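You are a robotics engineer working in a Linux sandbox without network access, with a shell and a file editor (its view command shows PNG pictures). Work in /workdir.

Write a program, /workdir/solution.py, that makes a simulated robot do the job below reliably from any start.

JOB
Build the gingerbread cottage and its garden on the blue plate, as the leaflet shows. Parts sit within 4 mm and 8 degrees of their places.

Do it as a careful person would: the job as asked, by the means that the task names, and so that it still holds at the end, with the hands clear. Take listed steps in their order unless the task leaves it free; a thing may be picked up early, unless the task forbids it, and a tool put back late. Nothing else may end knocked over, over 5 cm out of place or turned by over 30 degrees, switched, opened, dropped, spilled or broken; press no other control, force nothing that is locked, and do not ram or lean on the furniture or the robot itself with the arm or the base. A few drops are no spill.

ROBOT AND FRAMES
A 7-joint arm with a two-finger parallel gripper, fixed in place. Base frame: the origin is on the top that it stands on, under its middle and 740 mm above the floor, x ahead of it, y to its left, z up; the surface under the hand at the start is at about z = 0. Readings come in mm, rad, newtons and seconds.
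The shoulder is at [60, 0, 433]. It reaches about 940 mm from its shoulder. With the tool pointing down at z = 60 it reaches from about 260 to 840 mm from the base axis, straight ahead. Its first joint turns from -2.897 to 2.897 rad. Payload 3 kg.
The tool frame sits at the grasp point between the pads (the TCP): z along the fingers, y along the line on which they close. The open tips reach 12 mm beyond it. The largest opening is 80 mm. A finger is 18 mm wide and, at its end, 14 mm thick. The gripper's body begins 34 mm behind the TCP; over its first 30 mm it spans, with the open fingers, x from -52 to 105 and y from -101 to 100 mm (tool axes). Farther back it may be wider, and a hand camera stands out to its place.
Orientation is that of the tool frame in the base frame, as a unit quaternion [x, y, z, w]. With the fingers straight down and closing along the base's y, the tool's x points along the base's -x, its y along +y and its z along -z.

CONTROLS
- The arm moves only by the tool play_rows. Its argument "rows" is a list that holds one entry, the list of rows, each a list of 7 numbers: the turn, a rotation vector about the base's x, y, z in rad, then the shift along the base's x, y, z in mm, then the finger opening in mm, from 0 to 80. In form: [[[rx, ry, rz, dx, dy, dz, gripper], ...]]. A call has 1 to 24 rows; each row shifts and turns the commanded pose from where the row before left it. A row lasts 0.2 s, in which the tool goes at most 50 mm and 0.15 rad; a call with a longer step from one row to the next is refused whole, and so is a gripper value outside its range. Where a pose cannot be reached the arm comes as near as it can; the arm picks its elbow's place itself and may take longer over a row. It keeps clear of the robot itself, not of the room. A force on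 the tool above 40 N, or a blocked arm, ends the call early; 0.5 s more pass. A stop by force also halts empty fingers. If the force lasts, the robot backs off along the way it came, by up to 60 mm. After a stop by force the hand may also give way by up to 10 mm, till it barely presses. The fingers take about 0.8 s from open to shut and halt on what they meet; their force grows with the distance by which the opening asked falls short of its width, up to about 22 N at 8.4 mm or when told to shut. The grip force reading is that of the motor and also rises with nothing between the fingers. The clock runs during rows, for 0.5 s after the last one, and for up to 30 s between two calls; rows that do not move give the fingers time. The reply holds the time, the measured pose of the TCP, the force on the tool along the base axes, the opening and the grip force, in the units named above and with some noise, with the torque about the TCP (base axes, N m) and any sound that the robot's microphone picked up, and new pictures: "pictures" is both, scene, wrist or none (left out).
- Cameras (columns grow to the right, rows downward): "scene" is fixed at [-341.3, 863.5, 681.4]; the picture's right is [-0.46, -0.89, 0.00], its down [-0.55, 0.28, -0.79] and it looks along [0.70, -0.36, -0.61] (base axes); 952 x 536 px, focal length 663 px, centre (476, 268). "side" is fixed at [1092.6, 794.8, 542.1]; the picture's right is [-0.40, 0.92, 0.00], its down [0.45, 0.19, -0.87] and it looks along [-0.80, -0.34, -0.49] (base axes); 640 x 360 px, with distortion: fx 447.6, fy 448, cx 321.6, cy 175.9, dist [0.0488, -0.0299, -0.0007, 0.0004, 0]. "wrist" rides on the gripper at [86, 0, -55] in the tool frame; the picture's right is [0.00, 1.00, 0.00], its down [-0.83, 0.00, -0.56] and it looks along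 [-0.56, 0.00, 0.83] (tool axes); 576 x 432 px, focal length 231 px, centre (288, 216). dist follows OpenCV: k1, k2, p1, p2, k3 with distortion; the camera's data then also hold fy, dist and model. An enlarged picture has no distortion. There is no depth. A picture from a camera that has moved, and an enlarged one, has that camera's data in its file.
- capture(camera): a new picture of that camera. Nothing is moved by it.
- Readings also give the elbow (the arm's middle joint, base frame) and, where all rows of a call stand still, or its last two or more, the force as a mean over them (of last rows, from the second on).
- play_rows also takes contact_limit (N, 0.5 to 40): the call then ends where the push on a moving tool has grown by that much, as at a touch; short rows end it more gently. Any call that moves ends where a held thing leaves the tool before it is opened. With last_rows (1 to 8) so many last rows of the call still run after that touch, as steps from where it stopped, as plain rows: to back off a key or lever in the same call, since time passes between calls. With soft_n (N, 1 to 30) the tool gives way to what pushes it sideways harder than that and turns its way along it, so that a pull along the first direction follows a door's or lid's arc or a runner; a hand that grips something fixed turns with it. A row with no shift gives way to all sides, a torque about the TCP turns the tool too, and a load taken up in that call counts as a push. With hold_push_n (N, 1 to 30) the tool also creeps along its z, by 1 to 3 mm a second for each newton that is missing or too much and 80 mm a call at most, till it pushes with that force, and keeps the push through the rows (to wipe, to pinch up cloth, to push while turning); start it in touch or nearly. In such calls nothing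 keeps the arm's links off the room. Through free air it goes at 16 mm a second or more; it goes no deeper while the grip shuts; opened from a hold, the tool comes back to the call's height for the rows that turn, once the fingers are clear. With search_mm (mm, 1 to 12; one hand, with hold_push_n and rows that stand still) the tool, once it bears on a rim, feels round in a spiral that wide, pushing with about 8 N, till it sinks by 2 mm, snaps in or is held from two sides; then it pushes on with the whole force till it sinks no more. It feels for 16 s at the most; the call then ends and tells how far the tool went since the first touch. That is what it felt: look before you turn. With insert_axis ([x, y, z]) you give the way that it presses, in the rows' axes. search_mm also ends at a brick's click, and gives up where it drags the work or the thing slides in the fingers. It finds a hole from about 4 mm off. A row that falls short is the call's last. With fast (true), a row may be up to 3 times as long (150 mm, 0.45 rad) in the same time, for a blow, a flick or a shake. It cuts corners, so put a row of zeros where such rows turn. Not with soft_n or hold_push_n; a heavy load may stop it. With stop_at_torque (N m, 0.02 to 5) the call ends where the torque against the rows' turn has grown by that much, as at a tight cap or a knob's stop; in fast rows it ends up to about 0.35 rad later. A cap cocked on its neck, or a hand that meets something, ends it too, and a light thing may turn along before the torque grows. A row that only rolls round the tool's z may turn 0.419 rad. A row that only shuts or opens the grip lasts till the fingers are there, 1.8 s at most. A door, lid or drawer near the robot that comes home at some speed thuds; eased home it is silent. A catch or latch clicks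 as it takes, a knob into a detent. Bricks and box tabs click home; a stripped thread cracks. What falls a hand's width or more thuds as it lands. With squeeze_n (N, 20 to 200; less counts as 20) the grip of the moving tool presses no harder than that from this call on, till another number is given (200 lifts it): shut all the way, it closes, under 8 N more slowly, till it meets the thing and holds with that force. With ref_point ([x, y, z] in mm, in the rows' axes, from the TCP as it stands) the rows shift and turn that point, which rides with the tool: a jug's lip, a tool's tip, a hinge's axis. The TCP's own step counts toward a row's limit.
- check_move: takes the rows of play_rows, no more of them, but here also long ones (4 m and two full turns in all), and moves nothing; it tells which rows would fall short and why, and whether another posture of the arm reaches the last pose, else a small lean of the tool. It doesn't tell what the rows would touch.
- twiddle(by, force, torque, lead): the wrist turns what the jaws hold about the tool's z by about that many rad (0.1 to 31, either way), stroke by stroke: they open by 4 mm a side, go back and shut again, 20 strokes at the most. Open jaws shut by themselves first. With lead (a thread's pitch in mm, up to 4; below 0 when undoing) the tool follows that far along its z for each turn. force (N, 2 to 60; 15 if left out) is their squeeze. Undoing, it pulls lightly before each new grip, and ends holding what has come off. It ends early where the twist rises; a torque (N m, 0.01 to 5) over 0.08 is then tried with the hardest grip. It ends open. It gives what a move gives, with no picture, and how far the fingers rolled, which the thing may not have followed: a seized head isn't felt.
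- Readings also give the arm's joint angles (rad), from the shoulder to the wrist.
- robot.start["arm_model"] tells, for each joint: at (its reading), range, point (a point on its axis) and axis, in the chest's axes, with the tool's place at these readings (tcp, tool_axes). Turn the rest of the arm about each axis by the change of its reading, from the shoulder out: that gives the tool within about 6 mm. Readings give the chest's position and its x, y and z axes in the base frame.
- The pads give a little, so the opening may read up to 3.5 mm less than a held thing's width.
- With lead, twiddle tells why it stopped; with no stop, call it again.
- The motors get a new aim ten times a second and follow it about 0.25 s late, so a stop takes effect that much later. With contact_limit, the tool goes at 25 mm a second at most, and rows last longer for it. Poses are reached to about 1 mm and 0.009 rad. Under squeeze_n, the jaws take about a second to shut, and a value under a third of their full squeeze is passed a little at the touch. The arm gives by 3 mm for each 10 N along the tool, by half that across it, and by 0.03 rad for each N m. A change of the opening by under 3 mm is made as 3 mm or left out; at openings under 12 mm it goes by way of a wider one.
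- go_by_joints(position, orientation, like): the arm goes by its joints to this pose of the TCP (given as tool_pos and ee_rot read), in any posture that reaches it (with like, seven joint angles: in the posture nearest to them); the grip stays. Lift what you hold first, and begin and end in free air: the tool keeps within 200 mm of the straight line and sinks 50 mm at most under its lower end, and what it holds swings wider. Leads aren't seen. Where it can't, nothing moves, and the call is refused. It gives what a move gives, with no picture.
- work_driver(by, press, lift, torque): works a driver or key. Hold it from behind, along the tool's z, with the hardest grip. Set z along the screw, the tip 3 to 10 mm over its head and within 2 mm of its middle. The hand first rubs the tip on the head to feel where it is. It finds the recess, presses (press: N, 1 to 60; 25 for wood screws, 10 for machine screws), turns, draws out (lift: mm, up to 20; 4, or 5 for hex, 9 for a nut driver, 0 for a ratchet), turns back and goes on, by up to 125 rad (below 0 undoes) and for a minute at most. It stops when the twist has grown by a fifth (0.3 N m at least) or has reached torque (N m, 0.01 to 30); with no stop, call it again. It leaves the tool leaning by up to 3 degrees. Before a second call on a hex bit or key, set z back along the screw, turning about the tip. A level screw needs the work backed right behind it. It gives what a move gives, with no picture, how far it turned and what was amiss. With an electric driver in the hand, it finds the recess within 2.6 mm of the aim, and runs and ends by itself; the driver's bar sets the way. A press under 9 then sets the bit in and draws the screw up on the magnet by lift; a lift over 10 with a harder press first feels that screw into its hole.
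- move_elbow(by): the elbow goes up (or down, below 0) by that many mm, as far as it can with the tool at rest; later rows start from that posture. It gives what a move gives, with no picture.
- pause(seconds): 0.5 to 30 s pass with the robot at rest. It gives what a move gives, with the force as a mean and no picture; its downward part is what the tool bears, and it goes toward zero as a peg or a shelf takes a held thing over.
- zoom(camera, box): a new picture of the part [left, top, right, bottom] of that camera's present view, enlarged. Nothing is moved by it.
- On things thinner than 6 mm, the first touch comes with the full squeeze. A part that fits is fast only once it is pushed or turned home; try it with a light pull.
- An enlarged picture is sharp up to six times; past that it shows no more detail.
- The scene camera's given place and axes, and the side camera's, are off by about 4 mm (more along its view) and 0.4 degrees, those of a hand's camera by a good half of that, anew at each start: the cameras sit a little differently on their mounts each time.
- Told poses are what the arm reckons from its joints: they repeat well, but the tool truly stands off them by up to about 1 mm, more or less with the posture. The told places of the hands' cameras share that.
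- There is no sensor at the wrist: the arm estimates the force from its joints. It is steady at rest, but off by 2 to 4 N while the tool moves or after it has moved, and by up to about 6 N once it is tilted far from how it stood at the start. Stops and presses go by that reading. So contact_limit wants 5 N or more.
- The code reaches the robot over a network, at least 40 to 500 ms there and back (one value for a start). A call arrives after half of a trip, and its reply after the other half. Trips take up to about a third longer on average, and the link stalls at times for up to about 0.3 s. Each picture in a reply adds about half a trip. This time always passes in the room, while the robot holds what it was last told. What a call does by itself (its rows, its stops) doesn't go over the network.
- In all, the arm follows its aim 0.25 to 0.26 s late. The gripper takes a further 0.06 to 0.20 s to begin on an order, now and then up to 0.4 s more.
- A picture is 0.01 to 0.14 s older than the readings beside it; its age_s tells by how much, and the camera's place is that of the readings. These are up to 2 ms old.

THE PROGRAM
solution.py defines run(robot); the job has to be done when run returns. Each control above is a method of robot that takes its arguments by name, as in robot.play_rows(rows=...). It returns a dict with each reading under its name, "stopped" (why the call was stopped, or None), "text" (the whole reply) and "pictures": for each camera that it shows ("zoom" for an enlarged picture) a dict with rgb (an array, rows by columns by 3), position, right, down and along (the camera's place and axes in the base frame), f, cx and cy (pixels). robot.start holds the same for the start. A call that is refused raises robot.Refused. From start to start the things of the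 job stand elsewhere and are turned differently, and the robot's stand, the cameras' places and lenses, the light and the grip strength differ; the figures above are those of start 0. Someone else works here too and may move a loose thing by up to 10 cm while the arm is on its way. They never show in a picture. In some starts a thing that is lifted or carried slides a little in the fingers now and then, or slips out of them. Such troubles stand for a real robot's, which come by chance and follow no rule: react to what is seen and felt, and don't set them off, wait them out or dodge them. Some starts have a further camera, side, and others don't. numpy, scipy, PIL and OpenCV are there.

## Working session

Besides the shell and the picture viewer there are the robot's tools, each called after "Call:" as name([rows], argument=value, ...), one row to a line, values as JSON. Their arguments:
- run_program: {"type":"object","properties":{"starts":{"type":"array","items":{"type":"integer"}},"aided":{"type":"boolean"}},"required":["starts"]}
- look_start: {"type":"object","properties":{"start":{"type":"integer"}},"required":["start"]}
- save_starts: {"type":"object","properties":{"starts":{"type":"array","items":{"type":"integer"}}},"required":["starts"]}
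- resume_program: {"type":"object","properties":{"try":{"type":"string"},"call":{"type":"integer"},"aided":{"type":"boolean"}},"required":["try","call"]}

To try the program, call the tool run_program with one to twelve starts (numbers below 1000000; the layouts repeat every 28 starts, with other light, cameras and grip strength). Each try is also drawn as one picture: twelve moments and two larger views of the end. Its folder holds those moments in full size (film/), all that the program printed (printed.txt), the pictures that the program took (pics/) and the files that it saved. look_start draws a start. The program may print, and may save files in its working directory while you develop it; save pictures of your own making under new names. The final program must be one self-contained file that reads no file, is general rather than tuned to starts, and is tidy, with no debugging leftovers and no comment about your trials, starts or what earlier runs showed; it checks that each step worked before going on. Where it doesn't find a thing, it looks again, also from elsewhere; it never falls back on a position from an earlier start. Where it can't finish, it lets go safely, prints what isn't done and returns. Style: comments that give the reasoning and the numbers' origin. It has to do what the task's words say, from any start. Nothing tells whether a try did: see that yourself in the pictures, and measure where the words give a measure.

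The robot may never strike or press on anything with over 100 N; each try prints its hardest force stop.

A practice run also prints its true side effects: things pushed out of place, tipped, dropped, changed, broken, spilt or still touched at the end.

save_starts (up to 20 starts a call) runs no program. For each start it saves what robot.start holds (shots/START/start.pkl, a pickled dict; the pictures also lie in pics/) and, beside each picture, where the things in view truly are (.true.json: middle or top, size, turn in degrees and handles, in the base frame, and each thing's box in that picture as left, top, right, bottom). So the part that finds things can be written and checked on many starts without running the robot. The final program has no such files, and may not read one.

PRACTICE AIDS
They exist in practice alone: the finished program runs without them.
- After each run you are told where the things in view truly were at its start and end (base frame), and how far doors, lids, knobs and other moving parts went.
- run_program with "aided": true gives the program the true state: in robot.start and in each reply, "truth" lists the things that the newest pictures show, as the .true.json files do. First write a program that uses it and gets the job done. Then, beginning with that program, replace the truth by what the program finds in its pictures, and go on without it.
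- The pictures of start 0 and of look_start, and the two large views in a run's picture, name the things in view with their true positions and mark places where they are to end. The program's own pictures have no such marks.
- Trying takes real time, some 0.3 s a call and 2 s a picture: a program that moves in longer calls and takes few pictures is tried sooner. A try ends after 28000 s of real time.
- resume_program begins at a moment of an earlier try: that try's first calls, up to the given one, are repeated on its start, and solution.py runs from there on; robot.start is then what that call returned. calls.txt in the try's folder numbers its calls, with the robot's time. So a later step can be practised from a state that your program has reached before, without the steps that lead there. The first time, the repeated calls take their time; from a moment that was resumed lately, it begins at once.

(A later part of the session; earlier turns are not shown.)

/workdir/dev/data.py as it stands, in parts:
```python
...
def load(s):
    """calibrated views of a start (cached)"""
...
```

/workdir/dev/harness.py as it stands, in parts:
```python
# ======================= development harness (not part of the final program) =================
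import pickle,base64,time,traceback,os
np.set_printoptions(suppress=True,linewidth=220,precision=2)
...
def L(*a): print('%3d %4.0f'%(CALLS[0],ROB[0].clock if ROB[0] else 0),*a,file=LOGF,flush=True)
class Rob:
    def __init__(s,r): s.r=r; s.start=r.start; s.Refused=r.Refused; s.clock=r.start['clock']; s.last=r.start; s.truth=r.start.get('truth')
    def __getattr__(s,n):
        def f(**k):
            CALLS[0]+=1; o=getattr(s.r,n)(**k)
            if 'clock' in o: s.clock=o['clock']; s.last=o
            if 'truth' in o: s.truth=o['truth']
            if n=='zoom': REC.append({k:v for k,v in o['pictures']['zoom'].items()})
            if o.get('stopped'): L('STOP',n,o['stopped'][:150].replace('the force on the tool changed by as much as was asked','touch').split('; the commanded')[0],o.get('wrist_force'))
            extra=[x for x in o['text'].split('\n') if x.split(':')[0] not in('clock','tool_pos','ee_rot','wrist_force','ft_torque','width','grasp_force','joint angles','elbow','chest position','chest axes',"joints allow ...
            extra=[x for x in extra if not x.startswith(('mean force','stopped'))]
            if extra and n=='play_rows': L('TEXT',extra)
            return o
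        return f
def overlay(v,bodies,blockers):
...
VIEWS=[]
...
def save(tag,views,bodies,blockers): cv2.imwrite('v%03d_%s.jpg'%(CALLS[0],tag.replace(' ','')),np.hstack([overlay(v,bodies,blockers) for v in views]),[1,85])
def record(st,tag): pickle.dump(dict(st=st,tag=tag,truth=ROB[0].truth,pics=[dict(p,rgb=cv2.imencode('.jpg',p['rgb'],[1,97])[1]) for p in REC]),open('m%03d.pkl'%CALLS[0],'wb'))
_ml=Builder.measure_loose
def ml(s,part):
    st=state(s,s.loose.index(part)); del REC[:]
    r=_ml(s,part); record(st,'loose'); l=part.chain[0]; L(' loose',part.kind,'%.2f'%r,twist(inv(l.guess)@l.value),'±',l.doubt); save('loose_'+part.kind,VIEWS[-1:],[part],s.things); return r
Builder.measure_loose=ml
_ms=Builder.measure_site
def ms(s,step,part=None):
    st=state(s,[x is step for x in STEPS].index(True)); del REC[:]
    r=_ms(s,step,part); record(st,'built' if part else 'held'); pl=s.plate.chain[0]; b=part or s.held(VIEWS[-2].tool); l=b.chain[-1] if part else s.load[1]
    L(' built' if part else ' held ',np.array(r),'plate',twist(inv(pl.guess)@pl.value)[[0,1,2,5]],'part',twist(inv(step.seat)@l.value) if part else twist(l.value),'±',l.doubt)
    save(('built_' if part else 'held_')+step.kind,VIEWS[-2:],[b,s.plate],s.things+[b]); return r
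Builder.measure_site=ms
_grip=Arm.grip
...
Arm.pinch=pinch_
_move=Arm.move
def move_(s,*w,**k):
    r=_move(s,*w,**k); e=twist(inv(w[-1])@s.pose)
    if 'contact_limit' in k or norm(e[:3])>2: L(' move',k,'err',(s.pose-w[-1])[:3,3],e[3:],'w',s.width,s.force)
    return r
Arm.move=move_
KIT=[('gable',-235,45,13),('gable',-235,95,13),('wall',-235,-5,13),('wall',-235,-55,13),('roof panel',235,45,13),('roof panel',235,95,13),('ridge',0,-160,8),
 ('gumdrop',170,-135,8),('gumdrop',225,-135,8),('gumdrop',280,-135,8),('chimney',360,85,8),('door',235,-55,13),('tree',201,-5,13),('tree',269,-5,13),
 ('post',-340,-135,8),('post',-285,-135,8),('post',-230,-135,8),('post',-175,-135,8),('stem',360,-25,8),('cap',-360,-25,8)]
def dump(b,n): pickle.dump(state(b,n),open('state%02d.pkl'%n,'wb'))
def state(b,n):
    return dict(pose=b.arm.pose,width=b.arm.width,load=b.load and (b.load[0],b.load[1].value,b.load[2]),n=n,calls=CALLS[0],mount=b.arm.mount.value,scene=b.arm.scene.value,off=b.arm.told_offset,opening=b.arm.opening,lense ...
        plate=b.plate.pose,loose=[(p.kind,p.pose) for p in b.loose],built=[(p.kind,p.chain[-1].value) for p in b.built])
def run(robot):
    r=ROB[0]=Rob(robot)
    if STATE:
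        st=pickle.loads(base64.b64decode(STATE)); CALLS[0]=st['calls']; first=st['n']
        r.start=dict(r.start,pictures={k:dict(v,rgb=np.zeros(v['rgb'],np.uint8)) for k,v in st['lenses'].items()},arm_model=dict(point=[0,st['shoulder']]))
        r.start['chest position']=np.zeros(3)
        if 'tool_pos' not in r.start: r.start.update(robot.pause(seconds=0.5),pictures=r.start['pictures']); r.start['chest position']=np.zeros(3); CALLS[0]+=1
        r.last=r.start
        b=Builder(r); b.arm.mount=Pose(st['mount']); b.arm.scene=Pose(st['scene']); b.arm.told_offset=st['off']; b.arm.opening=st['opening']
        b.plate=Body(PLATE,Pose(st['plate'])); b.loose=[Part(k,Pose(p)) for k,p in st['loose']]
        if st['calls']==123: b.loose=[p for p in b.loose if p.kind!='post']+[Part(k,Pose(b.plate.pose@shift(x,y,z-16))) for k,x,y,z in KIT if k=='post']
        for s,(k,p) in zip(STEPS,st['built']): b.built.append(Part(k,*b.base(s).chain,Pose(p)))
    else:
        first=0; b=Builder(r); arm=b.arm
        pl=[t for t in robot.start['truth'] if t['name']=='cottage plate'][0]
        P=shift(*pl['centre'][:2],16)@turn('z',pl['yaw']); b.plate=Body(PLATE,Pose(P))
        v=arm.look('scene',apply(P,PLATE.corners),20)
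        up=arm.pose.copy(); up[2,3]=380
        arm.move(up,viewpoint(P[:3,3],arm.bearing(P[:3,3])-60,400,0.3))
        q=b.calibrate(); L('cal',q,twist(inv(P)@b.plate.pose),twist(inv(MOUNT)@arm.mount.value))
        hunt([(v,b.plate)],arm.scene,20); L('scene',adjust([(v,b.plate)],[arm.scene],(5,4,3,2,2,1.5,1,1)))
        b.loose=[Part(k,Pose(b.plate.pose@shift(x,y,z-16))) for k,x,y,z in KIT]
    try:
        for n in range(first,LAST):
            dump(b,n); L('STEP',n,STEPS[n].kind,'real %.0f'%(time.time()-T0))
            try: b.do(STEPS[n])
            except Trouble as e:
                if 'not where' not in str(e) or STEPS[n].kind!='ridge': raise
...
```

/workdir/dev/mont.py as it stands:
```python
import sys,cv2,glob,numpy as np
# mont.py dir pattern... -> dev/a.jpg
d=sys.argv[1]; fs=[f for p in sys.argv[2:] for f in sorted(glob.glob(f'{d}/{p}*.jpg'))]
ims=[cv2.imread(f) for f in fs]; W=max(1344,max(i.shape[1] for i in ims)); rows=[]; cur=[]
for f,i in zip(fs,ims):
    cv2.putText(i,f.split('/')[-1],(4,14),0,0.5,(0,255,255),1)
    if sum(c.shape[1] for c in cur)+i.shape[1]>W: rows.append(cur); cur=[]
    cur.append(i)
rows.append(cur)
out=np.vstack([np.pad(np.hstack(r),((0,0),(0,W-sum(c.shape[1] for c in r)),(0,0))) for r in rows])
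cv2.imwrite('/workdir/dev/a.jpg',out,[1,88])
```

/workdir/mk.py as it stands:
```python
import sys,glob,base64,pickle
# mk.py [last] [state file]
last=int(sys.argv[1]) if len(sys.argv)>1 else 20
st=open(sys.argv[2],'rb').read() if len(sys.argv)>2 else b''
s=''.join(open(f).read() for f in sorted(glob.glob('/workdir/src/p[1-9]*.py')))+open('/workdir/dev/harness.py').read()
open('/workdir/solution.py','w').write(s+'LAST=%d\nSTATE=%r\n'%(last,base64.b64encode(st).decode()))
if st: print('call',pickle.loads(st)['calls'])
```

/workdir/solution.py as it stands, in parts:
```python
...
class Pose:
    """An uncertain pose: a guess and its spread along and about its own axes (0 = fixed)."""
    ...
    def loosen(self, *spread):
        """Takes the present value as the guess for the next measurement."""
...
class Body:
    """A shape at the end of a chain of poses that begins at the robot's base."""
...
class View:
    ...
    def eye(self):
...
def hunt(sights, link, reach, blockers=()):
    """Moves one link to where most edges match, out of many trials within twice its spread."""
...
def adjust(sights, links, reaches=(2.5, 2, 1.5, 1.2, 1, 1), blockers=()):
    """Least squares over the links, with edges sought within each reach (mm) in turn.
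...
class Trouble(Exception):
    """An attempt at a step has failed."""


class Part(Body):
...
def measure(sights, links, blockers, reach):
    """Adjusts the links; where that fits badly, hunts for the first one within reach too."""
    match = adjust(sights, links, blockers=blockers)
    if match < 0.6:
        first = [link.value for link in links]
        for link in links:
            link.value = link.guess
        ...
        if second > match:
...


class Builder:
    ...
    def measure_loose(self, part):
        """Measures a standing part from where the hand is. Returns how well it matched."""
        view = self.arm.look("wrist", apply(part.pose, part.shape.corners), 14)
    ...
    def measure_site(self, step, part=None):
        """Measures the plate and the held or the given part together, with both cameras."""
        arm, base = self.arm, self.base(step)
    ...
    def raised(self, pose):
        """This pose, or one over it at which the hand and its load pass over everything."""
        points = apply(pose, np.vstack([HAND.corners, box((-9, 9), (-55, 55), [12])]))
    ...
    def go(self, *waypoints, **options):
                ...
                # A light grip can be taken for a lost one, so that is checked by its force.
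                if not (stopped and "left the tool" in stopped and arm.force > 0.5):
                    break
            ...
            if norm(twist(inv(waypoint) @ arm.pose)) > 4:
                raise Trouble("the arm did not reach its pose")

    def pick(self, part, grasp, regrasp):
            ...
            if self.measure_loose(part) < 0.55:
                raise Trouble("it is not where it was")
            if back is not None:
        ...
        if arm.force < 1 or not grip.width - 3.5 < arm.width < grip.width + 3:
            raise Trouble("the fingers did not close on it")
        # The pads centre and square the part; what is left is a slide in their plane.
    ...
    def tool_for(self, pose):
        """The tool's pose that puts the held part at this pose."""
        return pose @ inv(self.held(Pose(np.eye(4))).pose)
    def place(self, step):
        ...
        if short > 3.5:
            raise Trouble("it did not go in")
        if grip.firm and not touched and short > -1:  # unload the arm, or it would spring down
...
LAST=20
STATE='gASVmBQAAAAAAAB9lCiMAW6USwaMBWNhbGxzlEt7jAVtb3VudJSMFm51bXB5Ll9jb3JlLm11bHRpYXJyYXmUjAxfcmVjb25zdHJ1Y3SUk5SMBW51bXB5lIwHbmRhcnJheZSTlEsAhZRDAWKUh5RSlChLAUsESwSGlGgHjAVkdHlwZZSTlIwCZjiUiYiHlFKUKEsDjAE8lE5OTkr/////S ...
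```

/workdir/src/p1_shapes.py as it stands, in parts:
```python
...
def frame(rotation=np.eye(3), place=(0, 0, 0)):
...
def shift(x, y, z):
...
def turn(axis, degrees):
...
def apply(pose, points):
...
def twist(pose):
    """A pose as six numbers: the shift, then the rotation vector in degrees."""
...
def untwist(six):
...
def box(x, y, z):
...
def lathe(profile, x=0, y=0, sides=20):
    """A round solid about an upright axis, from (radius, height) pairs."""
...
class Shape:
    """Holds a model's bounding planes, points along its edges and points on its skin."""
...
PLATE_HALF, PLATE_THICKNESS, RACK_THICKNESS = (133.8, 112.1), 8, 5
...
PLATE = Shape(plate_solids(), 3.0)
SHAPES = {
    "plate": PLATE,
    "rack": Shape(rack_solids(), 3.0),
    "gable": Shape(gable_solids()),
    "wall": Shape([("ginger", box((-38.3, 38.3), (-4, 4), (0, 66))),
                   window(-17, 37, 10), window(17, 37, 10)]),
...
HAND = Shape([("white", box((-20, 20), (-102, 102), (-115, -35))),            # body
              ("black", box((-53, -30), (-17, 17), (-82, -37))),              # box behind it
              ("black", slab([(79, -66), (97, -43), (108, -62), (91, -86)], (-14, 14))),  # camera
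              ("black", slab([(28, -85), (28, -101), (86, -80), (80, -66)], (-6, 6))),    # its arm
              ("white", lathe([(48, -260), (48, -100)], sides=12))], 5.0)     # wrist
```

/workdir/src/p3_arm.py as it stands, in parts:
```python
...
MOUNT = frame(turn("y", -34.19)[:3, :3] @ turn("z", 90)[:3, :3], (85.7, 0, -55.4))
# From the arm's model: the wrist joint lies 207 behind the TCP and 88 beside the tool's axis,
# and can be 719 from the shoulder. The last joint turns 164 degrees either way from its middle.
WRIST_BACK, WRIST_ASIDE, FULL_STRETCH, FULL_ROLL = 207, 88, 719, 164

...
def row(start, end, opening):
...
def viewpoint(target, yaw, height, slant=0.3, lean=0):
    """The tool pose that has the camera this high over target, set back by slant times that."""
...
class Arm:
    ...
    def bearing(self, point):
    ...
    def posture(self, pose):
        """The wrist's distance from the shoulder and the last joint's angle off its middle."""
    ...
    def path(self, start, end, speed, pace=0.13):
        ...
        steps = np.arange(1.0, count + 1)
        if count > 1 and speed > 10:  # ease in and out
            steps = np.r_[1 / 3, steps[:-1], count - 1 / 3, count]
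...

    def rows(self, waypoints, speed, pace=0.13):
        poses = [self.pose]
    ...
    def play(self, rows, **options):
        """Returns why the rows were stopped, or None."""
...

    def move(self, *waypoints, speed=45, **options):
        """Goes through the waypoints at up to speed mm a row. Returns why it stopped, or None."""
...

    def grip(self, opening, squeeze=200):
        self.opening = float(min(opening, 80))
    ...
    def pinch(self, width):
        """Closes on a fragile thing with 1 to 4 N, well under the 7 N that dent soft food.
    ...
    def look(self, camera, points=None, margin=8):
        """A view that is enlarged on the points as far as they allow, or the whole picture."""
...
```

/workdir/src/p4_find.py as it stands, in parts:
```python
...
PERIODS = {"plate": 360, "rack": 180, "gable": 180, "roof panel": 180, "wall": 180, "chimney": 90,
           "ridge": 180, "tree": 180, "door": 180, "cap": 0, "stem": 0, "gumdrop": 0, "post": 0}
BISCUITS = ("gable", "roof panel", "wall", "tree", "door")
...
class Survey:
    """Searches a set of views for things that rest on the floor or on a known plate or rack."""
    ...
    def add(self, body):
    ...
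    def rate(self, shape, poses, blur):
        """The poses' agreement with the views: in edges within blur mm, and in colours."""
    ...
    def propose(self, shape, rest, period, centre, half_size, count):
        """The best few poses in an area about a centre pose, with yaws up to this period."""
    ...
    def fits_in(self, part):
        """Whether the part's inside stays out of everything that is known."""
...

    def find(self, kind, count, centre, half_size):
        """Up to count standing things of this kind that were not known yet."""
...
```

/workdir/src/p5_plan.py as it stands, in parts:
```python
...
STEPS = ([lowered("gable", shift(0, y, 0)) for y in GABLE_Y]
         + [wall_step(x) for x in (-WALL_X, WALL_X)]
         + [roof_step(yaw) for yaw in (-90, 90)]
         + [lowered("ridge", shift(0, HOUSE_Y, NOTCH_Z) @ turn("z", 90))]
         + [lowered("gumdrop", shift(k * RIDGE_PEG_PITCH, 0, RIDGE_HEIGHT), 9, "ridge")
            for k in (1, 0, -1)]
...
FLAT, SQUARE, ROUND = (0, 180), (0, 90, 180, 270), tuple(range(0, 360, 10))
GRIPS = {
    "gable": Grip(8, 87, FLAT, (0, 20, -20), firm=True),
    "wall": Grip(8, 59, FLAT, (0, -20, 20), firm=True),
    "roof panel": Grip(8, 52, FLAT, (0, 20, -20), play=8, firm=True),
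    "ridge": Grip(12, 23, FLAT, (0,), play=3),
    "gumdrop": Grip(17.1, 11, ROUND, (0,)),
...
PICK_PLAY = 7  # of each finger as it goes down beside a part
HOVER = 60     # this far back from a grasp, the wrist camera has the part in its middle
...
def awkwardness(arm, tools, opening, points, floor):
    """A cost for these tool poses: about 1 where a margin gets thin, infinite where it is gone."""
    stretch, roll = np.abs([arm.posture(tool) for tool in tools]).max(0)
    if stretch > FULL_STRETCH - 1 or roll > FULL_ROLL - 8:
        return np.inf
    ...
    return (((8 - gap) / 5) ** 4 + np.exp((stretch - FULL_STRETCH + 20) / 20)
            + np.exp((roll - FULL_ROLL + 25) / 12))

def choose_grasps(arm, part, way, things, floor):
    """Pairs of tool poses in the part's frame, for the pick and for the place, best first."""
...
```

```bash
cd /workdir; python3 - <<'E'
p='src/p4_find.py'; s=open(p).read()
a=s.index('    def find(')
s=s[:a]+'''    def examine(self, kind, pose, lift):
        """Measures a proposal. Returns its merit, which is 0 if it is mistaken, and the part."""
        spin = min(PERIODS[kind], 3)
        part = Part(kind, Pose(pose, (3, 3, 0.5 + lift, 0.2, 0.2, spin)))
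        sights, link = [(view, part) for view in self.views], part.chain[0]
        adjust(sights, [link], (2.5, 2, 1.5), self.known)
        link.value[2, 3] = pose[2, 3] + lift * np.sign(link.value[2, 3] - pose[2, 3])
        match = adjust(sights, [link.loosen(2, 2, 0.5, 0.2, 0.2, spin)], (1.5, 1), self.known)
        (edges,), (colours,) = self.rate(part.shape, part.pose[None], 0.8)
        return match * edges * colours * (match > 0.5 and edges > 0.22 and colours > 0.4), part

    def find(self, kind, count, centre, half_size):
        """Up to count standing things of this kind that were not known yet."""
        # A biscuit may stand in a rack or on the mat, so it is first sought half way between.
        lift = RACK_THICKNESS / 2 * (kind in BISCUITS)
        rest = shift(0, 0, lift - SHAPES[kind].corners[:, 2].min())
        poses = self.propose(SHAPES[kind], rest, PERIODS[kind], centre, half_size, count + 3)
        found = []
        for merit, part in sorted((self.examine(kind, pose, lift) for pose in poses),
                                  key=lambda rated: -rated[0]):
            if merit > 0 and len(found) < count and self.fits_in(part):
                found.append(part)
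                self.add(part)
        if 0 < len(found) < count:  # the others may have been half hidden by these
            found += self.find(kind, count - len(found), centre, half_size)
        return found
'''
open(p,'w').write(s)

p='src/p1_shapes.py'; s=open(p).read()
s+='''# The slab that the robot is bolted to and the pole on it, in the base frame.
STAND = Shape([("black", box((-205, 150), (-135, 215), (70, 100))),
               ("black", lathe([(25, 100), (25, 400)], -160, 165, 8))], 8.0)
'''
open(p,'w').write(s)

p='src/p3_arm.py'; s=open(p).read()
s=s.replace('''# and can be 719 from the shoulder. The last joint turns 164 degrees either way from its middle.
WRIST_BACK, WRIST_ASIDE, FULL_STRETCH, FULL_ROLL = 207, 88, 719, 164''','''# and can be 200 to 719 from the shoulder. The last joint turns 164 degrees off its middle.
WRIST_BACK, WRIST_ASIDE, FULL_FOLD, FULL_STRETCH, FULL_ROLL = 207, 88, 200, 719, 164''')
s=s.replace("if count > 1 and speed > 10:  # ease in and out","if count > 1 and 10 < speed <= 50:  # ease in and out")
a=s.index('    def move('); b=s.index('    def grip(')
s=s[:a]+'''    def reaches(self, *waypoints):
        """Asks the robot whether it could go through the waypoints."""
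        rows = self.rows(waypoints, 400, 1.0)[:24]
        try:
            return "would fall short" not in self.robot.check_move(rows=[rows])["text"]
        except self.robot.Refused:  # the way is too long or turns too much
            return False

    def move(self, pose, speed=45, **options):
        """Goes to the pose at up to speed mm a row. Returns why it stopped, or None."""
        rows = self.rows([pose], speed)
        for first in range(0, len(rows), 24):
            if self.play(rows[first:first + 24], **options):
                return self.stopped
        return None

'''+s[b:]
s=s.replace('''    def rows(self, waypoints, speed, pace=0.13):''','''    def rows(self, waypoints, speed, pace=0.13):''')
open(p,'w').write(s)

p='src/p5_plan.py'; s=open(p).read()
s=s.replace('''    stretch, roll = np.abs([arm.posture(tool) for tool in tools]).max(0)
    if stretch > FULL_STRETCH - 1 or roll > FULL_ROLL - 8:''','''    postures = np.abs([arm.posture(tool) for tool in tools])
    fold, (stretch, roll) = postures[:, 0].min(), postures.max(0)
    if fold < FULL_FOLD or stretch > FULL_STRETCH - 1 or roll > FULL_ROLL - 8:''')
s=s.replace('''            + np.exp((roll - FULL_ROLL + 25) / 12))''','''            + np.exp((FULL_FOLD + 40 - fold) / 25) + np.exp((roll - FULL_ROLL + 25) / 12))''')
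open(p,'w').write(s)
E
cat > src/p6_build.py <<'E'


# ---------------------------------------------------------------------------------------------
# Building.

MAT_TOP = 8               # over the table, which the task puts at about z = 0
MAT_HALF = (470, 250)     # the area about the plate in which parts are sought: the mat and more
TALLEST = 134             # the gumdrops on the ridge, over the plate
LEAFLET_TOP = 285         # the leaflet stands behind the mat, and only the high views pass it


class Trouble(Exception):
    """An attempt at a step has failed."""


def measure(sights, links, blockers, reach):
    """Adjusts the links; where that fits badly, hunts for the first one within reach too."""
    match = adjust(sights, links, blockers=blockers)
    if match < 0.6:
        first = [link.value for link in links]
        for link in links:
            link.value = link.guess
        hunt([(view, body) for view, body in sights if links[0] in body.chain],
             links[0], reach, blockers)
        second = adjust(sights, links, blockers=blockers)
        if second > match:
            return second
        for link, value in zip(links, first):
            link.value = value
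    return match


class Builder:
    def __init__(self, robot):
        self.arm = Arm(robot)
        self.stand, self.plate = Body(STAND), None
        self.loose, self.built = [], []
        self.load = None  # the held part: (kind, its slide in the fingers, its pose as grasped)
        self.trail = []   # the poses by which the hand came down from its travelling height

    @property
    def things(self):
        return [self.stand, self.plate] + self.loose + self.built

    @property
    def floor(self):
        return self.plate.pose[2, 3] - PLATE_THICKNESS

    def base(self, step):
        return next((part for part in self.built if part.kind == step.base), self.plate)

    def held(self, tool):
        kind, slide, grasped = self.load
        return Part(kind, tool, slide, Pose(grasped))

    # -- Looking --------------------------------------------------------------------------------

    def find_plate(self):
        """Seeks the plate from high up, all round the robot, and confirms it from over it."""
        arm = self.arm
        self.go(shift(0, 0, max(0, LEAFLET_TOP + 95 - arm.pose[2, 3])) @ arm.pose)
        first = arm.pose
        for swing in (0, 35, -35, -90, 90):
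            arm.move(shift(*arm.shoulder) @ turn("z", swing) @ shift(*-arm.shoulder) @ first)
            survey = Survey([arm.look("scene"), arm.look("wrist")], MAT_TOP, [self.stand])
            for rough in survey.propose(PLATE, shift(0, 0, PLATE_THICKNESS), 360, np.eye(4), (900, 900), 2):
                middle, corners = rough[:3, 3], apply(rough, PLATE.corners)
                above = viewpoint(middle, arm.bearing(middle) - 60, LEAFLET_TOP + 115)
                if not arm.reaches(above) or arm.move(above):
                    continue
                scene = arm.look("scene", corners, 40)
                survey = Survey([arm.look("wrist", corners, 50)], MAT_TOP, [])
                for self.plate in survey.find("plate", 1, rough, (60, 60)):
                    if self.calibrate() > 0.6:
                        hunt([(scene, self.plate)], arm.scene, 25)
                        adjust([(scene, self.plate)], [arm.scene], (5, 4, 3, 2, 2, 1.5, 1, 1))
                        return
        self.plate = None
        raise Trouble("the plate was not found")

    def calibrate(self):
        """Fits the plate and the wrist camera to views from several sides and of the fingers."""
        arm, plate = self.arm, self.plate
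        middle, corners = plate.pose[:3, 3], apply(plate.pose, PLATE.corners)
        views = []
        for yaw, height, slant, lean in [(-60, 230, 0.5, 0), (-60, 200, -0.1, 25), (30, 200, 0.1, 0),
                                         (120, 230, 0.9, -20), (170, 230, 0.2, 0)]:
            arm.move(viewpoint(middle, arm.bearing(middle) + yaw, height, slant, lean))
            views.append(arm.look("wrist", corners, 0))
        sights = [(view, plate) for view in views]
        links = [plate.chain[0].loosen(5, 5, 3, 0.1, 0.1, 2), arm.mount]
        links += [view.tool.loosen(0.3, 0.3, 0.3, 0.02, 0.02, 0.02) for view in views]
        adjust(sights, links, (5, 5, 4, 3, 2, 2))
        # The plate alone cannot tell how far along the tool the camera sits; the fingers can.
        fingers = []
        for opening, sides in ((80, [(40, 55), (-55, -40)]), (30, [(-30, 30)])):
            arm.grip(opening)
            for side in sides:
                view = arm.look("wrist", apply(arm.pose, box((-9, 9), side, (-8, 12))), 6)
                fingers += [(view, finger) for finger in view.fingers]
        spread, arm.mount.spread = arm.mount.spread, np.array([1.0, 2, 3, 0, 0, 0])
        hunt(fingers, arm.mount, 5)
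        adjust(fingers, [arm.mount], (1.5, 1, 1))
        arm.mount.spread = spread
        return adjust(sights + fingers, links, (3, 2, 1.5, 1, 1, 0.7))

    def views_of(self, centre, half_size, yaws):
        """Views of an area from the wrist at these yaws off the arm's bearing, and the scene's."""
        arm, middle, views = self.arm, centre[:3, 3], []
        area = apply(centre, box(*np.outer(half_size, (-1, 1)), (0, 40)))
        self.go(self.raised(arm.pose))
        for yaw in yaws:
            poses = [viewpoint(middle, arm.bearing(middle) + yaw, 320, slant) for slant in (0.45, 0.1, 0.8)]
            pose = next((pose for pose in poses if arm.reaches(pose)), None)
            if pose is not None and not arm.move(pose):
                views.append(arm.look("wrist", area, 0))
        return views + [arm.look("scene", area, 30)]

    def missing(self, kind):
        needed = 2 if kind == "rack" else sum(step.kind == kind for step in STEPS)
        return needed - sum(part.kind == kind for part in self.loose + self.built)

    def seek(self, views, centre, half_size):
        """Adds the missing parts that these views show, large ones first, and then the racks."""
        survey = Survey(views, self.floor, self.things)
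        for kind in sorted(GRIPS, key=lambda kind: -SHAPES[kind].radius) + ["rack"]:
            if self.missing(kind):
                self.loose += survey.find(kind, self.missing(kind), centre, half_size)

    def survey_mat(self, swing=0):
        """Looks at the mat's left, middle and right, each from three sides."""
        views, yaws = [], [swing + yaw for yaw in (60, 0, -60)]
        for x in (-280, 0, 280):
            views += self.views_of(self.plate.pose @ shift(x, -25, 0), (150, 165), yaws)
            yaws.reverse()
        self.seek(views, self.plate.pose, MAT_HALF)

    def measure_loose(self, part):
        """Measures a standing part from where the hand is. Returns how well it matched."""
        view = self.arm.look("wrist", apply(part.pose, part.shape.corners), 14)
        link = part.chain[0].loosen(4, 4, 0.4, 0.2, 0.2, min(PERIODS[part.kind], 3))
        return measure([(view, part)], [link], self.things, 10)

    def measure_site(self, step, part=None):
        """Measures the plate and the held or the given part together, with both cameras."""
        arm, base = self.arm, self.base(step)
        body = part or self.held(Pose(arm.pose))
        seat = base.pose @ step.seat
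        points = np.vstack([apply(body.pose, body.shape.corners),
                            apply(seat, box((-30, 30), (-30, 30), [0]))])
        wrist, scene = arm.look("wrist", points, 25), arm.look("scene", points, 25)
        body = part or self.held(wrist.tool)
        link = (part.chain[-1].loosen(1.5, 1.5, 1.5, 2, 2, min(PERIODS[step.kind], 2)) if part
                else self.load[1].loosen(2, 0.2, 2, 0.5, 3, 0.5))
        links = [link, self.plate.chain[0].loosen(1, 1, 0.5, 0.05, 0.05, 0.3),
                 arm.scene.loosen(1, 1, 1, 0.02, 0.02, 0.02)]
        if base is not self.plate:
            links.append(base.chain[-1].loosen(0.5, 0.5, 0.3, 0.3, 0.2, 0.3))
        blockers = self.things + [body]
        fixed = [(view, thing) for view in (wrist, scene) for thing in {self.plate, base}]
        plate_match = measure(fixed, links[1:], blockers, 6)
        own = [(wrist, body), (scene, body)]
        match = measure(own, links[:1], blockers, 8)
        adjust(own + fixed, links, (1.2, 1, 1), blockers)
        return plate_match, match

    # -- Moving ---------------------------------------------------------------------------------

    def raised(self, pose, load=None):
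        """This pose, or one over it at which the hand and its load pass over everything."""
        points = apply(pose, np.vstack([HAND.corners, box((-9, 9), (-55, 55), [12])]))
        if self.load:
            part = self.held(Pose(pose))
            points = np.vstack([points, apply(part.pose, part.shape.corners)])
        return shift(0, 0, max(0, self.plate.pose[2, 3] + TALLEST + 15 - points[:, 2].min())) @ pose

    def go(self, *waypoints, **options):
        arm = self.arm
        for waypoint in waypoints:
            for _ in range(4):
                if norm(twist(inv(waypoint) @ arm.pose)) < 0.3:
                    break
                stopped = arm.move(waypoint, **options)
                # A light grip can be taken for a lost one, so that is checked by its force.
                if stopped and not ("left the tool" in stopped and arm.force > 0.5):
                    raise Trouble(stopped)
                if not stopped:
                    break
            if norm(twist(inv(waypoint) @ arm.pose)) > 4:
                raise Trouble("the arm did not reach its pose")

    def go_down(self, *waypoints, **options):
        for waypoint in waypoints:
            self.trail.append(self.arm.pose)
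            self.go(waypoint, **options)

    def go_back(self):
        """Leaves by the way that the hand came."""
        while self.trail:
            self.arm.move(self.trail.pop(), speed=15)

    def tool_for(self, pose):
        """The tool's pose that puts the held part at this pose."""
        return pose @ inv(self.held(Pose(np.eye(4))).pose)

    def choose(self, step):
        """A loose part for this step, with grasps that the robot confirms it can reach."""
        arm = self.arm
        way = [self.base(step).pose @ pose for pose in step.way]
        parts = [part for part in self.loose if part.kind == step.kind]
        for part in sorted(parts, key=lambda part: norm((part.pose[:3, 3] - arm.shoulder)[:2])):
            others = [thing for thing in self.things if thing is not part]
            choices = choose_grasps(arm, part, way, others, self.floor)
            for grasp, regrasp in choices[:4] + choices[4::len(choices) // 20 + 1]:
                pick, hover = part.pose @ grasp, part.pose @ grasp @ shift(0, 0, -HOVER)
                high = [shift(0, 0, self.floor + TALLEST + 23 - pose[2, 3]) @ pose @ tool
                        for pose, tool in ((part.pose, grasp), (way[0], regrasp))]
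                if arm.reaches(self.raised(hover), hover, pick, *high, way[0] @ regrasp, way[-1] @ regrasp):
                    return part, grasp, regrasp
        raise Trouble("no part can be reached" if parts else "no part was found")

    def pick(self, part, grasp, regrasp):
        arm, grip = self.arm, GRIPS[part.kind]
        arm.opening = min(80, grip.width + 2 * PICK_PLAY)
        hover = part.pose @ grasp @ shift(0, 0, -HOVER)
        self.go(self.raised(hover))
        # The part is measured at each stage, as it can be moved till the last moment.
        for back, options in ((HOVER, {}), (25, dict(speed=15)), (0, dict(speed=5, contact_limit=10))):
            self.go_down(part.pose @ grasp @ shift(0, 0, -back), **options)
            if self.measure_loose(part) < 0.55:
                self.loose.remove(part)
                self.last_seen = part.pose[:3, 3]
                raise Trouble("it is not where it was")
        before = arm.pose
        if grip.firm:
            arm.grip(0, squeeze=20)
        else:
            arm.pinch(grip.width)
        if arm.force < 1 or not grip.width - 3.5 < arm.width < grip.width + 3:
            arm.grip(grip.width + 2 * PICK_PLAY)
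            raise Trouble("the fingers did not close on it")
        # The pads centre and square the part; what is left is a slide in their plane.
        slide = twist(inv(before) @ part.pose @ grasp) * (grip.yaws is not ROUND, 0, 1, 0, 1, 0)
        self.loose.remove(part)
        self.load, self.trail = (part.kind, Pose(untwist(slide)), inv(regrasp)), []
        self.go(shift(0, 0, 20) @ arm.pose, speed=10)

    def place(self, step):
        arm, grip, base = self.arm, GRIPS[step.kind], self.base(step)
        self.go(self.raised(arm.pose), self.raised(self.tool_for(base.pose @ step.way[0])))
        self.measure_site(step)
        self.go_down(*[self.tool_for(base.pose @ pose) for pose in step.way[:-1]], speed=20)
        self.measure_site(step)
        entry, release = (self.tool_for(base.pose @ pose) for pose in step.way[-2:])
        if norm((entry - arm.pose)[:2, 3]) > 1.5:
            self.go(entry)
        self.trail.append(entry)
        touched = arm.move(shift(0, 0, -2 if grip.firm else 0) @ release, speed=2.5, contact_limit=7)
        short = arm.pose[2, 3] - release[2, 3]
        if short > 3.5:
            raise Trouble("it did not go in")
        if grip.firm and not touched and short > -1:  # unload the arm, or it would spring down
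            arm.play([[0, 0, 0, 0, 0, float(short + 1.5), arm.opening]])
        if not grip.firm:
            self.measure_site(step)
        arm.grip(grip.width + 2 * grip.play)
        self.load, self.trail = None, []
        part = Part(step.kind, *base.chain, Pose(step.seat))
        self.built.append(part)
        self.go(arm.pose @ shift(0, 0, -45), speed=12)
        self.measure_site(step, part)

    def do(self, step):
        arm, self.last_seen = self.arm, None
        for attempt in range(5):
            try:
                self.go(self.raised(arm.pose))
                if self.last_seen is not None:
                    centre, self.last_seen = shift(*self.last_seen), None
                    self.seek(self.views_of(centre, (130, 130), (-50, 10, 70)), centre, (140, 140))
                if not self.load:
                    if not any(part.kind == step.kind for part in self.loose):
                        self.survey_mat(15 * attempt)
                    self.pick(*self.choose(step))
                return self.place(step)
            except Trouble as trouble:
                print(f"{step.kind}: {trouble}")
                if self.load and arm.force < 0.5:
                    raise
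                self.go_back()
        raise Trouble("gave up")
E
python3 - <<'E'
p='/workdir/dev/harness.py'; s=open(p).read()
a=s.index('_move=Arm.move'); 
s=s[:a]+'''_move=Arm.move
def move_(s,w,**k):
    r=_move(s,w,**k); e=twist(inv(w)@s.pose)
    if ('contact_limit' in k and k['speed']<4) or norm(e[:3])>2: L(' move',k,'err',(s.pose-w)[:3,3],e[3:],'w',s.width,s.force)
    return r
Arm.move=move_
_ex=Survey.find
def ex(s,kind,count,*a):
    r=_ex(s,kind,count,*a)
    if len(r)<count or not ROB[0].b.plate or ROB[0].b.built: L(' find',kind,count,[p.pose[:3,3].round().tolist() for p in r])
    return r
Survey.find=ex
_seek=Builder.seek
def seek(s,views,*a):
    st=state(s,0); n=len(s.loose); _seek(s,views,*a); L(' seek',n,'->',len(s.loose)); 
    ims=[overlay(v,s.loose,s.things) for v in views]; ims=[cv2.resize(i,(448,336),interpolation=cv2.INTER_AREA) for i in ims]; ims+=[ims[0]*0]*(-len(ims)%3)
    cv2.imwrite('v%03d_seek.jpg'%CALLS[0],np.vstack([np.hstack(ims[i:i+3]) for i in range(0,len(ims),3)]),[1,85])
    pickle.dump(dict(st=st,truth=ROB[0].truth,views=[dict(rgb=cv2.imencode('.jpg',v.rgb.round().astype(np.uint8),[1,97])[1],f=v.f,c=v.centre,tool=v.tool.value,cam='wrist' if len(v.camera)>1 else 'scene',width=s.arm.width) for v in views]),open('s%03d.pkl'%CALLS[0],'wb'))
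Builder.seek=seek
_cal=Builder.calibrate
def cal(s):
    P=s.plate.pose; q=_cal(s); L('cal %.2f'%q,twist(inv(P)@s.plate.pose),twist(inv(MOUNT)@s.arm.mount.value),s.plate.pose[:3,3]); return q
Builder.calibrate=cal
_gb=Builder.go_back
def gb(s):
    L('TROUBLE',sys.exc_info()[1]); snap(s); _gb(s)
Builder.go_back=gb
def snap(b):
    for c in('wrist','scene'): b.arm.look(c,apply(b.arm.pose,box((-80,80),(-80,80),(-20,150))))
    save('trouble',VIEWS[-2:],[],[])
def dump(b,n): pickle.dump(state(b,n),open('state%02d.pkl'%n,'wb'))
def state(b,n):
    return dict(pose=b.arm.pose,width=b.arm.width,load=b.load and (b.load[0],b.load[1].value,b.load[2]),n=n,calls=CALLS[0],mount=b.arm.mount.value,scene=b.arm.scene.value,off=b.arm.told_offset,opening=b.arm.opening,lenses={k:dict(v,rgb=v['rgb'].shape) for k,v in b.arm.lenses.items()},shoulder=b.arm.shoulder,
        plate=b.plate.pose,loose=[(p.kind,p.pose) for p in b.loose],built=[(p.kind,p.chain[-1].value) for p in b.built])
def run(robot):
    r=ROB[0]=Rob(robot)
    if STATE:
        st=pickle.loads(base64.b64decode(STATE)); CALLS[0]=st['calls']; first=st['n']
        r.start=dict(r.start,pictures={k:dict(v,rgb=np.zeros(v['rgb'],np.uint8)) for k,v in st['lenses'].items()},arm_model=dict(point=[0,st['shoulder']]))
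        r.start['chest position']=np.zeros(3)
        if 'tool_pos' not in r.start: r.start.update(robot.pause(seconds=0.5),pictures=r.start['pictures']); r.start['chest position']=np.zeros(3); CALLS[0]+=1
        r.last=r.start
        b=r.b=Builder(r); b.arm.mount=Pose(st['mount']); b.arm.scene=Pose(st['scene']); b.arm.told_offset=st['off']; b.arm.opening=st['opening']
        b.plate=Part('plate',Pose(st['plate'])); b.loose=[Part(k,Pose(p)) for k,p in st['loose']]
        for s,(k,p) in zip(STEPS,st['built']): b.built.append(Part(k,*b.base(s).chain,Pose(p)))
    else:
        first=0; b=r.b=Builder(r); b.find_plate(); b.survey_mat()
    try:
        for n in range(first,LAST):
            dump(b,n); L('STEP',n,STEPS[n].kind,'real %.0f'%(time.time()-T0)); b.do(STEPS[n])
        b.go(b.raised(b.arm.pose))
    except Trouble as e:
        L('FAILED',e); print('failed',n,e); snap(b)
    L('END real %.0f'%(time.time()-T0))
'''
s=s.replace("import pickle,base64,time,traceback,os","import pickle,base64,time,traceback,os,sys")
s=s.replace("""            if extra and n=='play_rows': L('TEXT',extra)""","""            if extra and n=='play_rows': L('TEXT',extra)
            if n=='check_move' and (CALLS[0]<8 or 'would fall short' in o['text']): L('CHECK',o['text'][:260])""")
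s=s.replace("s.truth=r.start.get('truth')","s.truth=r.start.get('truth'); s.b=None")
s=s.replace("r=_ml(s,part); record(st,'loose'); l=part.chain[0]; L(' loose',part.kind,'%.2f'%r,twist(inv(l.guess)@l.value),'±',l.doubt)","r=_ml(s,part); record(st,'loose'); l=part.chain[0]; L(' loose %.2f'%r,twist(inv(l.guess)@l.value)[[0,1,2,5]])")
s=s.replace(",'±',l.doubt)\n    save(('built_'",")\n    save(('built_'")
open(p,'w').write(s)
E
python3 mk.py 20; python3 -c "import ast;ast.parse(open('solution.py').read())"
```

```text
(no output)
```

Call:
run_program(starts=[1,6])

```text
start 1: the program ran to its end; ended at 238 s after 178 calls; force stops 0; side effects: none; picture: runs/028_start1/film.png
truly, at the start (base frame, mm): cottage plate middle [277.0, 450.0, 28.0], turned -179.0 degrees; gingerbread gable middle [512.0, 409.0, 67.0], turned -179.0 degrees; gingerbread gable middle [513.0, 359.0, 67.0], turned -179.0 degrees; gingerbread wall middle [510.0, 509.0, 46.0], turned -179.0 degrees; gingerbread wall middle [511.0, 459.0, 46.0], turned -179.0 degrees; gingerbread roof panel middle [42.0, 400.0, 42.0], turned -179.0 degrees; gingerbread roof panel middle [43.0, 350.0, 42.0], turned -179.0 degrees; wafer ridge middle [273.0, 610.0, 23.0], turned -89.0 degrees; orange gumdrop middle [104.0, 581.0, 17.0], turned -179.0 degrees; orange gumdrop middle [49.0, 580.0, 17.0], turned -179.0 degrees; orange gumdrop middle [-6.0, 579.0, 17.0], turned -179.0 degrees; biscuit door middle [41.0, 500.0, 39.0], turned -179.0 degrees; biscuit tree middle [76.0, 451.0, 53.0], turned -179.0 degrees; biscuit tree middle [8.0, 449.0, 53.0], turned -179.0 degrees; fudge chimney middle [-82.0, 358.0, 71.0], turned -179.0 degrees; peppermint post middle [614.0, 591.0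, 28.0], turned -179.0 degrees
truly, at the end (base frame, mm): cottage plate middle [277.0, 450.0, 28.0], turned -179.0 degrees; gingerbread gable middle [277.0, 477.0, 70.0], turned -179.0 degrees; gingerbread gable middle [278.0, 390.0, 70.0], turned -178.0 degrees; gingerbread wall middle [233.0, 431.0, 49.0], turned -89.0 degrees; gingerbread wall middle [322.0, 434.0, 49.0], turned -89.0 degrees; gingerbread roof panel middle [42.0, 400.0, 42.0], turned -179.0 degrees; gingerbread roof panel middle [42.0, 350.0, 42.0], turned -178.0 degrees; wafer ridge middle [273.0, 610.0, 23.0], turned -89.0 degrees; orange gumdrop middle [104.0, 581.0, 17.0], turned -179.0 degrees; orange gumdrop middle [49.0, 580.0, 17.0], turned -179.0 degrees; orange gumdrop middle [-6.0, 579.0, 17.0], turned -179.0 degrees; biscuit door middle [41.0, 500.0, 39.0], turned -179.0 degrees; biscuit tree middle [75.0, 451.0, 53.0], turned -179.0 degrees; biscuit tree middle [7.0, 449.0, 53.0], turned -179.0 degrees; fudge chimney middle [-82.0, 358.0, 71.0], turned -179.0 degrees; peppermint post middle [614.0, 591.0, 28.0], turned -179.0 degrees
gable: it did not go in
roof panel: stopped in row 5: the held thing left the tool; the commanded pose is now the measured one
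failed 4 stopped in row 5: the held thing left the tool; the commanded pose is now the measured one

start 6: the program ran to its end; ended at 108 s after 70 calls; force stops 0; side effects: none; picture: runs/028_start6/film.png
truly, at the start (base frame, mm): cottage plate middle [422.0, 347.0, 28.0], turned -179.0 degrees; gingerbread gable middle [657.0, 304.0, 67.0], turned -179.0 degrees; gingerbread gable middle [658.0, 254.0, 67.0], turned -179.0 degrees; gingerbread wall middle [656.0, 404.0, 46.0], turned -179.0 degrees; gingerbread wall middle [657.0, 354.0, 46.0], turned -179.0 degrees; gingerbread roof panel middle [187.0, 299.0, 42.0], turned -179.0 degrees; gingerbread roof panel middle [188.0, 249.0, 42.0], turned -179.0 degrees; wafer ridge middle [420.0, 507.0, 23.0], turned -89.0 degrees; orange gumdrop middle [250.0, 480.0, 17.0], turned -179.0 degrees; orange gumdrop middle [195.0, 479.0, 17.0], turned -179.0 degrees; orange gumdrop middle [140.0, 479.0, 17.0], turned -179.0 degrees; biscuit door middle [186.0, 399.0, 39.0], turned -179.0 degrees; biscuit tree middle [221.0, 350.0, 53.0], turned -179.0 degrees; biscuit tree middle [153.0, 349.0, 53.0], turned -179.0 degrees; fudge chimney middle [63.0, 258.0, 71.0], turned -179.0 degrees; peppermint post middle [760.0, 485.0, 28.0], turned -179.0 degrees
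truly, at the end (base frame, mm): cottage plate middle [422.0, 347.0, 28.0], turned -179.0 degrees; gingerbread gable middle [657.0, 304.0, 67.0], turned -179.0 degrees; gingerbread gable middle [422.0, 286.0, 70.0], turned -179.0 degrees; gingerbread wall middle [656.0, 404.0, 46.0], turned -179.0 degrees; gingerbread wall middle [657.0, 354.0, 46.0], turned -179.0 degrees; gingerbread roof panel middle [187.0, 299.0, 42.0], turned -179.0 degrees; gingerbread roof panel middle [188.0, 249.0, 42.0], turned -179.0 degrees; wafer ridge middle [420.0, 507.0, 23.0], turned -89.0 degrees; orange gumdrop middle [250.0, 480.0, 17.0], turned -179.0 degrees; orange gumdrop middle [195.0, 479.0, 17.0], turned -179.0 degrees; orange gumdrop middle [140.0, 479.0, 17.0], turned -179.0 degrees; biscuit door middle [186.0, 399.0, 39.0], turned -179.0 degrees; biscuit tree middle [221.0, 350.0, 53.0], turned -179.0 degrees; biscuit tree middle [153.0, 349.0, 53.0], turned -179.0 degrees; fudge chimney middle [63.0, 258.0, 71.0], turned -179.0 degrees; peppermint post middle [760.0, 485.0, 28.0], turned -179.0 degrees
gable: stopped in row 4: the held thing left the tool; the commanded pose is now the measured one
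failed 0 stopped in row 4: the held thing left the tool; the commanded pose is now the measured one
```

```bash
cd /workdir; cut -c1-200 runs/028_start1/log.txt; echo; cut -c1-200 runs/028_start6/log.txt; cp runs/028_start6/v*trouble.jpg runs/028_start1/v999_trouble.jpg; python3 dev/mont.py runs/028_start1 'v*trouble'
```

```text
  5    2 CHECK every row is in reach
  8    7  find plate 1 [[276.0, 452.0, 18.0]]
 19   24  grip 80 -> 80.2 0.0 force [1.2, 0.2, -0.3] [0.8, -0.3, 0.1] moved [ 0.58 -0.29  0.17]
 22   26  grip 30 -> 30.4 0.1 force [0.8, -0.3, 0.1] [0.7, -0.3, 0.0] moved [ 0.64 -0.3   0.32]
 23   26 cal 0.66 [-0.55  2.2  -1.21  0.07 -0.43  0.02] [-0.74  0.41  3.58  0.1  -0.37 -0.17] [276.28 450.05  16.74]
 53   58  seek 0 -> 22
 53   58 STEP 0 gable real 81
 57   94  loose 0.98 [ 0.35  0.66 -0.36  0.13]
 59   96  loose 0.99 [-0.27 -0.35 -0.13  0.04]
 61   98  loose 0.96 [0.29 0.37 0.06 0.14]
 62  100  grip 0 -> 7.2 19.5 force [1.2, 0.0, 1.5] [1.1, 0.3, 1.5] moved [0.03 0.14 0.49]
 67  105  held  [0.92 0.9 ] plate [ 0.17 -0.13  0.   -0.01] part [-0.63 -0.03  0.88 -0.41  0.1  -0.3 ]
 70  108  held  [0.95 0.86] plate [-0.16  0.35 -0.02  0.  ] part [-1.13  0.05  1.63 -0.58  0.31 -0.15]
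 71  111  move {'speed': 2.5, 'contact_limit': 7} err [0.02 0.03 1.27] [ 0.09 -0.12  0.21] w 7.2 19.9
 73  113  grip 16 -> 16.3 0.0 force [0.3, -0.5, 1.6] [-0.6, -0.7, 0.9] moved [ 0.61 -0.49 -0.1 ]
 76  115  built [0.94 0.98] plate [-0.21 -0.11 -0.03 -0.01] part [-0.26  0.05 -0.21  0.28  0.1   0.05]
 76  115 STEP 1 gable real 133
 81  120  loose 0.97 [-0.2   0.27 -0.39  0.23]
 83  122  loose 0.98 [-0.42  0.07  0.01 -0.1 ]
 85  124  loose 0.96 [ 0.63 -0.32  0.08  0.31]
 86  126  grip 0 -> 7.2 18.7 force [-0.3, -0.8, 1.4] [-0.2, -0.8, 1.2] moved [ 0.2  -0.2   0.09]
 91  131  held  [0.92 0.9 ] plate [-0.04 -0.14 -0.35  0.02] part [-1.37 -0.08  1.01 -0.24 -0.16 -0.14]
 94  134  held  [0.93 0.94] plate [-0.17  0.27 -0.06  0.01] part [-1.13 -0.08  1.48 -0.14  0.15 -0.19]
 95  136 STOP play_rows stopped in row 5: touch [-0.1, -0.7, -0.8]
 95  136  move {'speed': 2.5, 'contact_limit': 7} err [ 0.84  0.87 12.83] [-0.04  0.28 -0.04] w 7.2 18.3
 95  136 TROUBLE it did not go in
102  142  held  [0.92 0.92] plate [ 0.25 -0.33  0.1  -0.02] part [-2.01 -0.09  1.45 -0.46 -0.15 -0.21]
105  145  held  [0.93 0.9 ] plate [-0.14  0.29 -0.03  0.03] part [-1.15 -0.1   1.6  -0.36  0.17 -0.17]
106  148  move {'speed': 2.5, 'contact_limit': 7} err [ 0.21 -0.26  1.35] [0.1  0.33 0.1 ] w 7.2 18.7
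108  150  grip 16 -> 16.3 0.1 force [-1.4, -1.1, 3.9] [-0.1, -0.9, 1.6] moved [0.3  0.21 0.2 ]
111  152  built [0.94 0.98] plate [-0.08 -0.13 -0.26 -0.03] part [-0.09 -0.12 -0.36  0.08 -0.02 -0.  ]
111  152 STEP 2 wall real 181
116  161  move {} err [ 1.56 -0.17  1.25] [0.01 0.34 0.1 ] w 22.4 0.0
117  161  loose 1.00 [ 0.75 -0.07 -0.18  0.44]
119  163  loose 0.97 [ 0.63 -0.32 -0.18 -0.36]
121  165  loose 0.99 [ 0.42  0.48 -0.06  0.02]
122  167  grip 0 -> 6.5 22.2 force [0.2, -0.5, 0.7] [0.1, -0.6, 0.9] moved [-0.24 -0.16  0.14]
127  174  held  [0.91 0.69] plate [-0.77  0.33  0.5   0.02] part [ 0.78  0.12 -0.17  0.07 -0.39  0.19]
133  182  held  [0.89 0.73] plate [ 0.5   0.28 -0.46 -0.05] part [ 0.7   0.19 -0.34 -0.12 -0.41  0.17]
134  185 STOP play_rows stopped in row 8: touch [0.2, -0.1, 1.8]
134  185  move {'speed': 2.5, 'contact_limit': 7} err [0.36 0.03 1.92] [-0.23 -0.09 -0.03] w 6.5 22.0
135  186  grip 16 -> 16.3 0.0 force [0.2, -0.1, 1.8] [0.4, 0.1, 1.8] moved [0. 0. 0.]
138  188  built [0.94 0.88] plate [-0.25 -0.24  0.53  0.06] part [-0.02  0.41 -0.87  0.16 -0.25 -0.23]
138  188 STEP 3 wall real 217
143  195  loose 0.99 [ 0.56 -0.71 -0.14  0.28]
145  197  loose 0.99 [ 0.03 -0.56 -0.06 -0.12]
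147  199  loose 1.00 [ 0.53 -0.03  0.14 -0.16]
148  201  grip 0 -> 6.1 21.8 force [-0.2, 0.1, 1.1] [-0.1, 0.3, 1.2] moved [ 0.17 -0.17  0.06]
153  208  held  [0.93 0.63] plate [-0.04 -0.1   0.77 -0.04] part [ 1.44  0.03  5.75 -0.12 -0.09  0.3 ]
159  216  held  [0.95 0.75] plate [ 0.21 -0.34 -0.72  0.02] part [ 1.44 -0.06  8.16  0.05 -2.09  0.21]
160  218  move {'speed': 2.5, 'contact_limit': 7} err [-0.18 -0.24 -0.61] [0.03 0.01 0.19] w 6.1 16.7
161  220  grip 16 -> 16.0 0.0 force [-0.3, -0.5, 1.4] [-0.3, -0.7, 1.5] moved [0. 0. 0.]
164  221  built [0.97 0.89] plate [ 0.09 -0.02 -0.02  0.01] part [ 0.62 -0.47 -1.16 -0.51  0.27 -0.16]
164  221 STEP 4 roof panel real 254
169  229  loose 0.93 [-1.11  0.12 -0.03 -0.12]
171  231  loose 0.98 [ 0.27 -0.13 -0.21  0.03]
173  233  loose 0.98 [-0.56  0.06  0.01 -0.04]
174  235  grip 0 -> 6.8 20.4 force [-0.8, -0.2, -0.1] [0.0, -0.5, 0.6] moved [0.54 0.06 0.65]
176  238 STOP play_rows stopped in row 5: the held thing left the tool [-0.3, 0.4, -1.8]
176  238  move {} err [  1.3   -0.2  -12.59] [ 0.   -0.11  0.  ] w 0.0 0.1
176  238 FAILED stopped in row 5: the held thing left the tool; the commanded pose is now the measured one
178  238 END real 269

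  5    2 CHECK every row is in reach
  8    7  find plate 1 [[424.0, 346.0, 17.0]]
 19   24  grip 80 -> 79.9 0.2 force [1.4, -1.2, 0.5] [1.3, -1.1, 0.5] moved [0.11 0.07 0.39]
 22   26  grip 30 -> 29.5 0.0 force [1.3, -1.1, 0.5] [0.3, -1.3, -0.4] moved [-0.02  0.03  0.54]
 23   26 cal 0.86 [ 1.35 -0.01  0.01  0.14 -0.07  0.1 ] [ 0.99 -1.83 -0.78 -0.11 -0.06 -0.21] [422.55 346.29  17.24]
 53   58  seek 0 -> 22
 53   58 STEP 0 gable real 83
 57   94  loose 0.97 [-0.01  0.22 -0.34  0.09]
 59   96  loose 0.98 [ 0.33 -0.27  0.09 -0.25]
 61   98  loose 0.99 [-0.14 -0.13  0.13  0.04]
 62  100  grip 0 -> 7.0 25.5 force [-0.3, -1.5, 0.5] [-0.1, -1.5, 0.8] moved [-0.03 -0.1   0.09]
 67  105  held  [0.88 0.76] plate [-0.46  0.26 -0.27  0.06] part [-0.21  0.19 -0.56  0.99 -0.29  0.48]
 68  107 STOP play_rows stopped in row 4: the held thing left the tool [-0.8, 0.3, 0.5]
 68  107 TEXT ['heard: thud']
 68  107  move {'speed': 20} err [-0.51  0.73 82.48] [ 0.64 -0.23  0.18] w 0.0 0.0
 68  107 FAILED stopped in row 4: the held thing left the tool; the commanded pose is now the measured one
 70  107 END real 118
```

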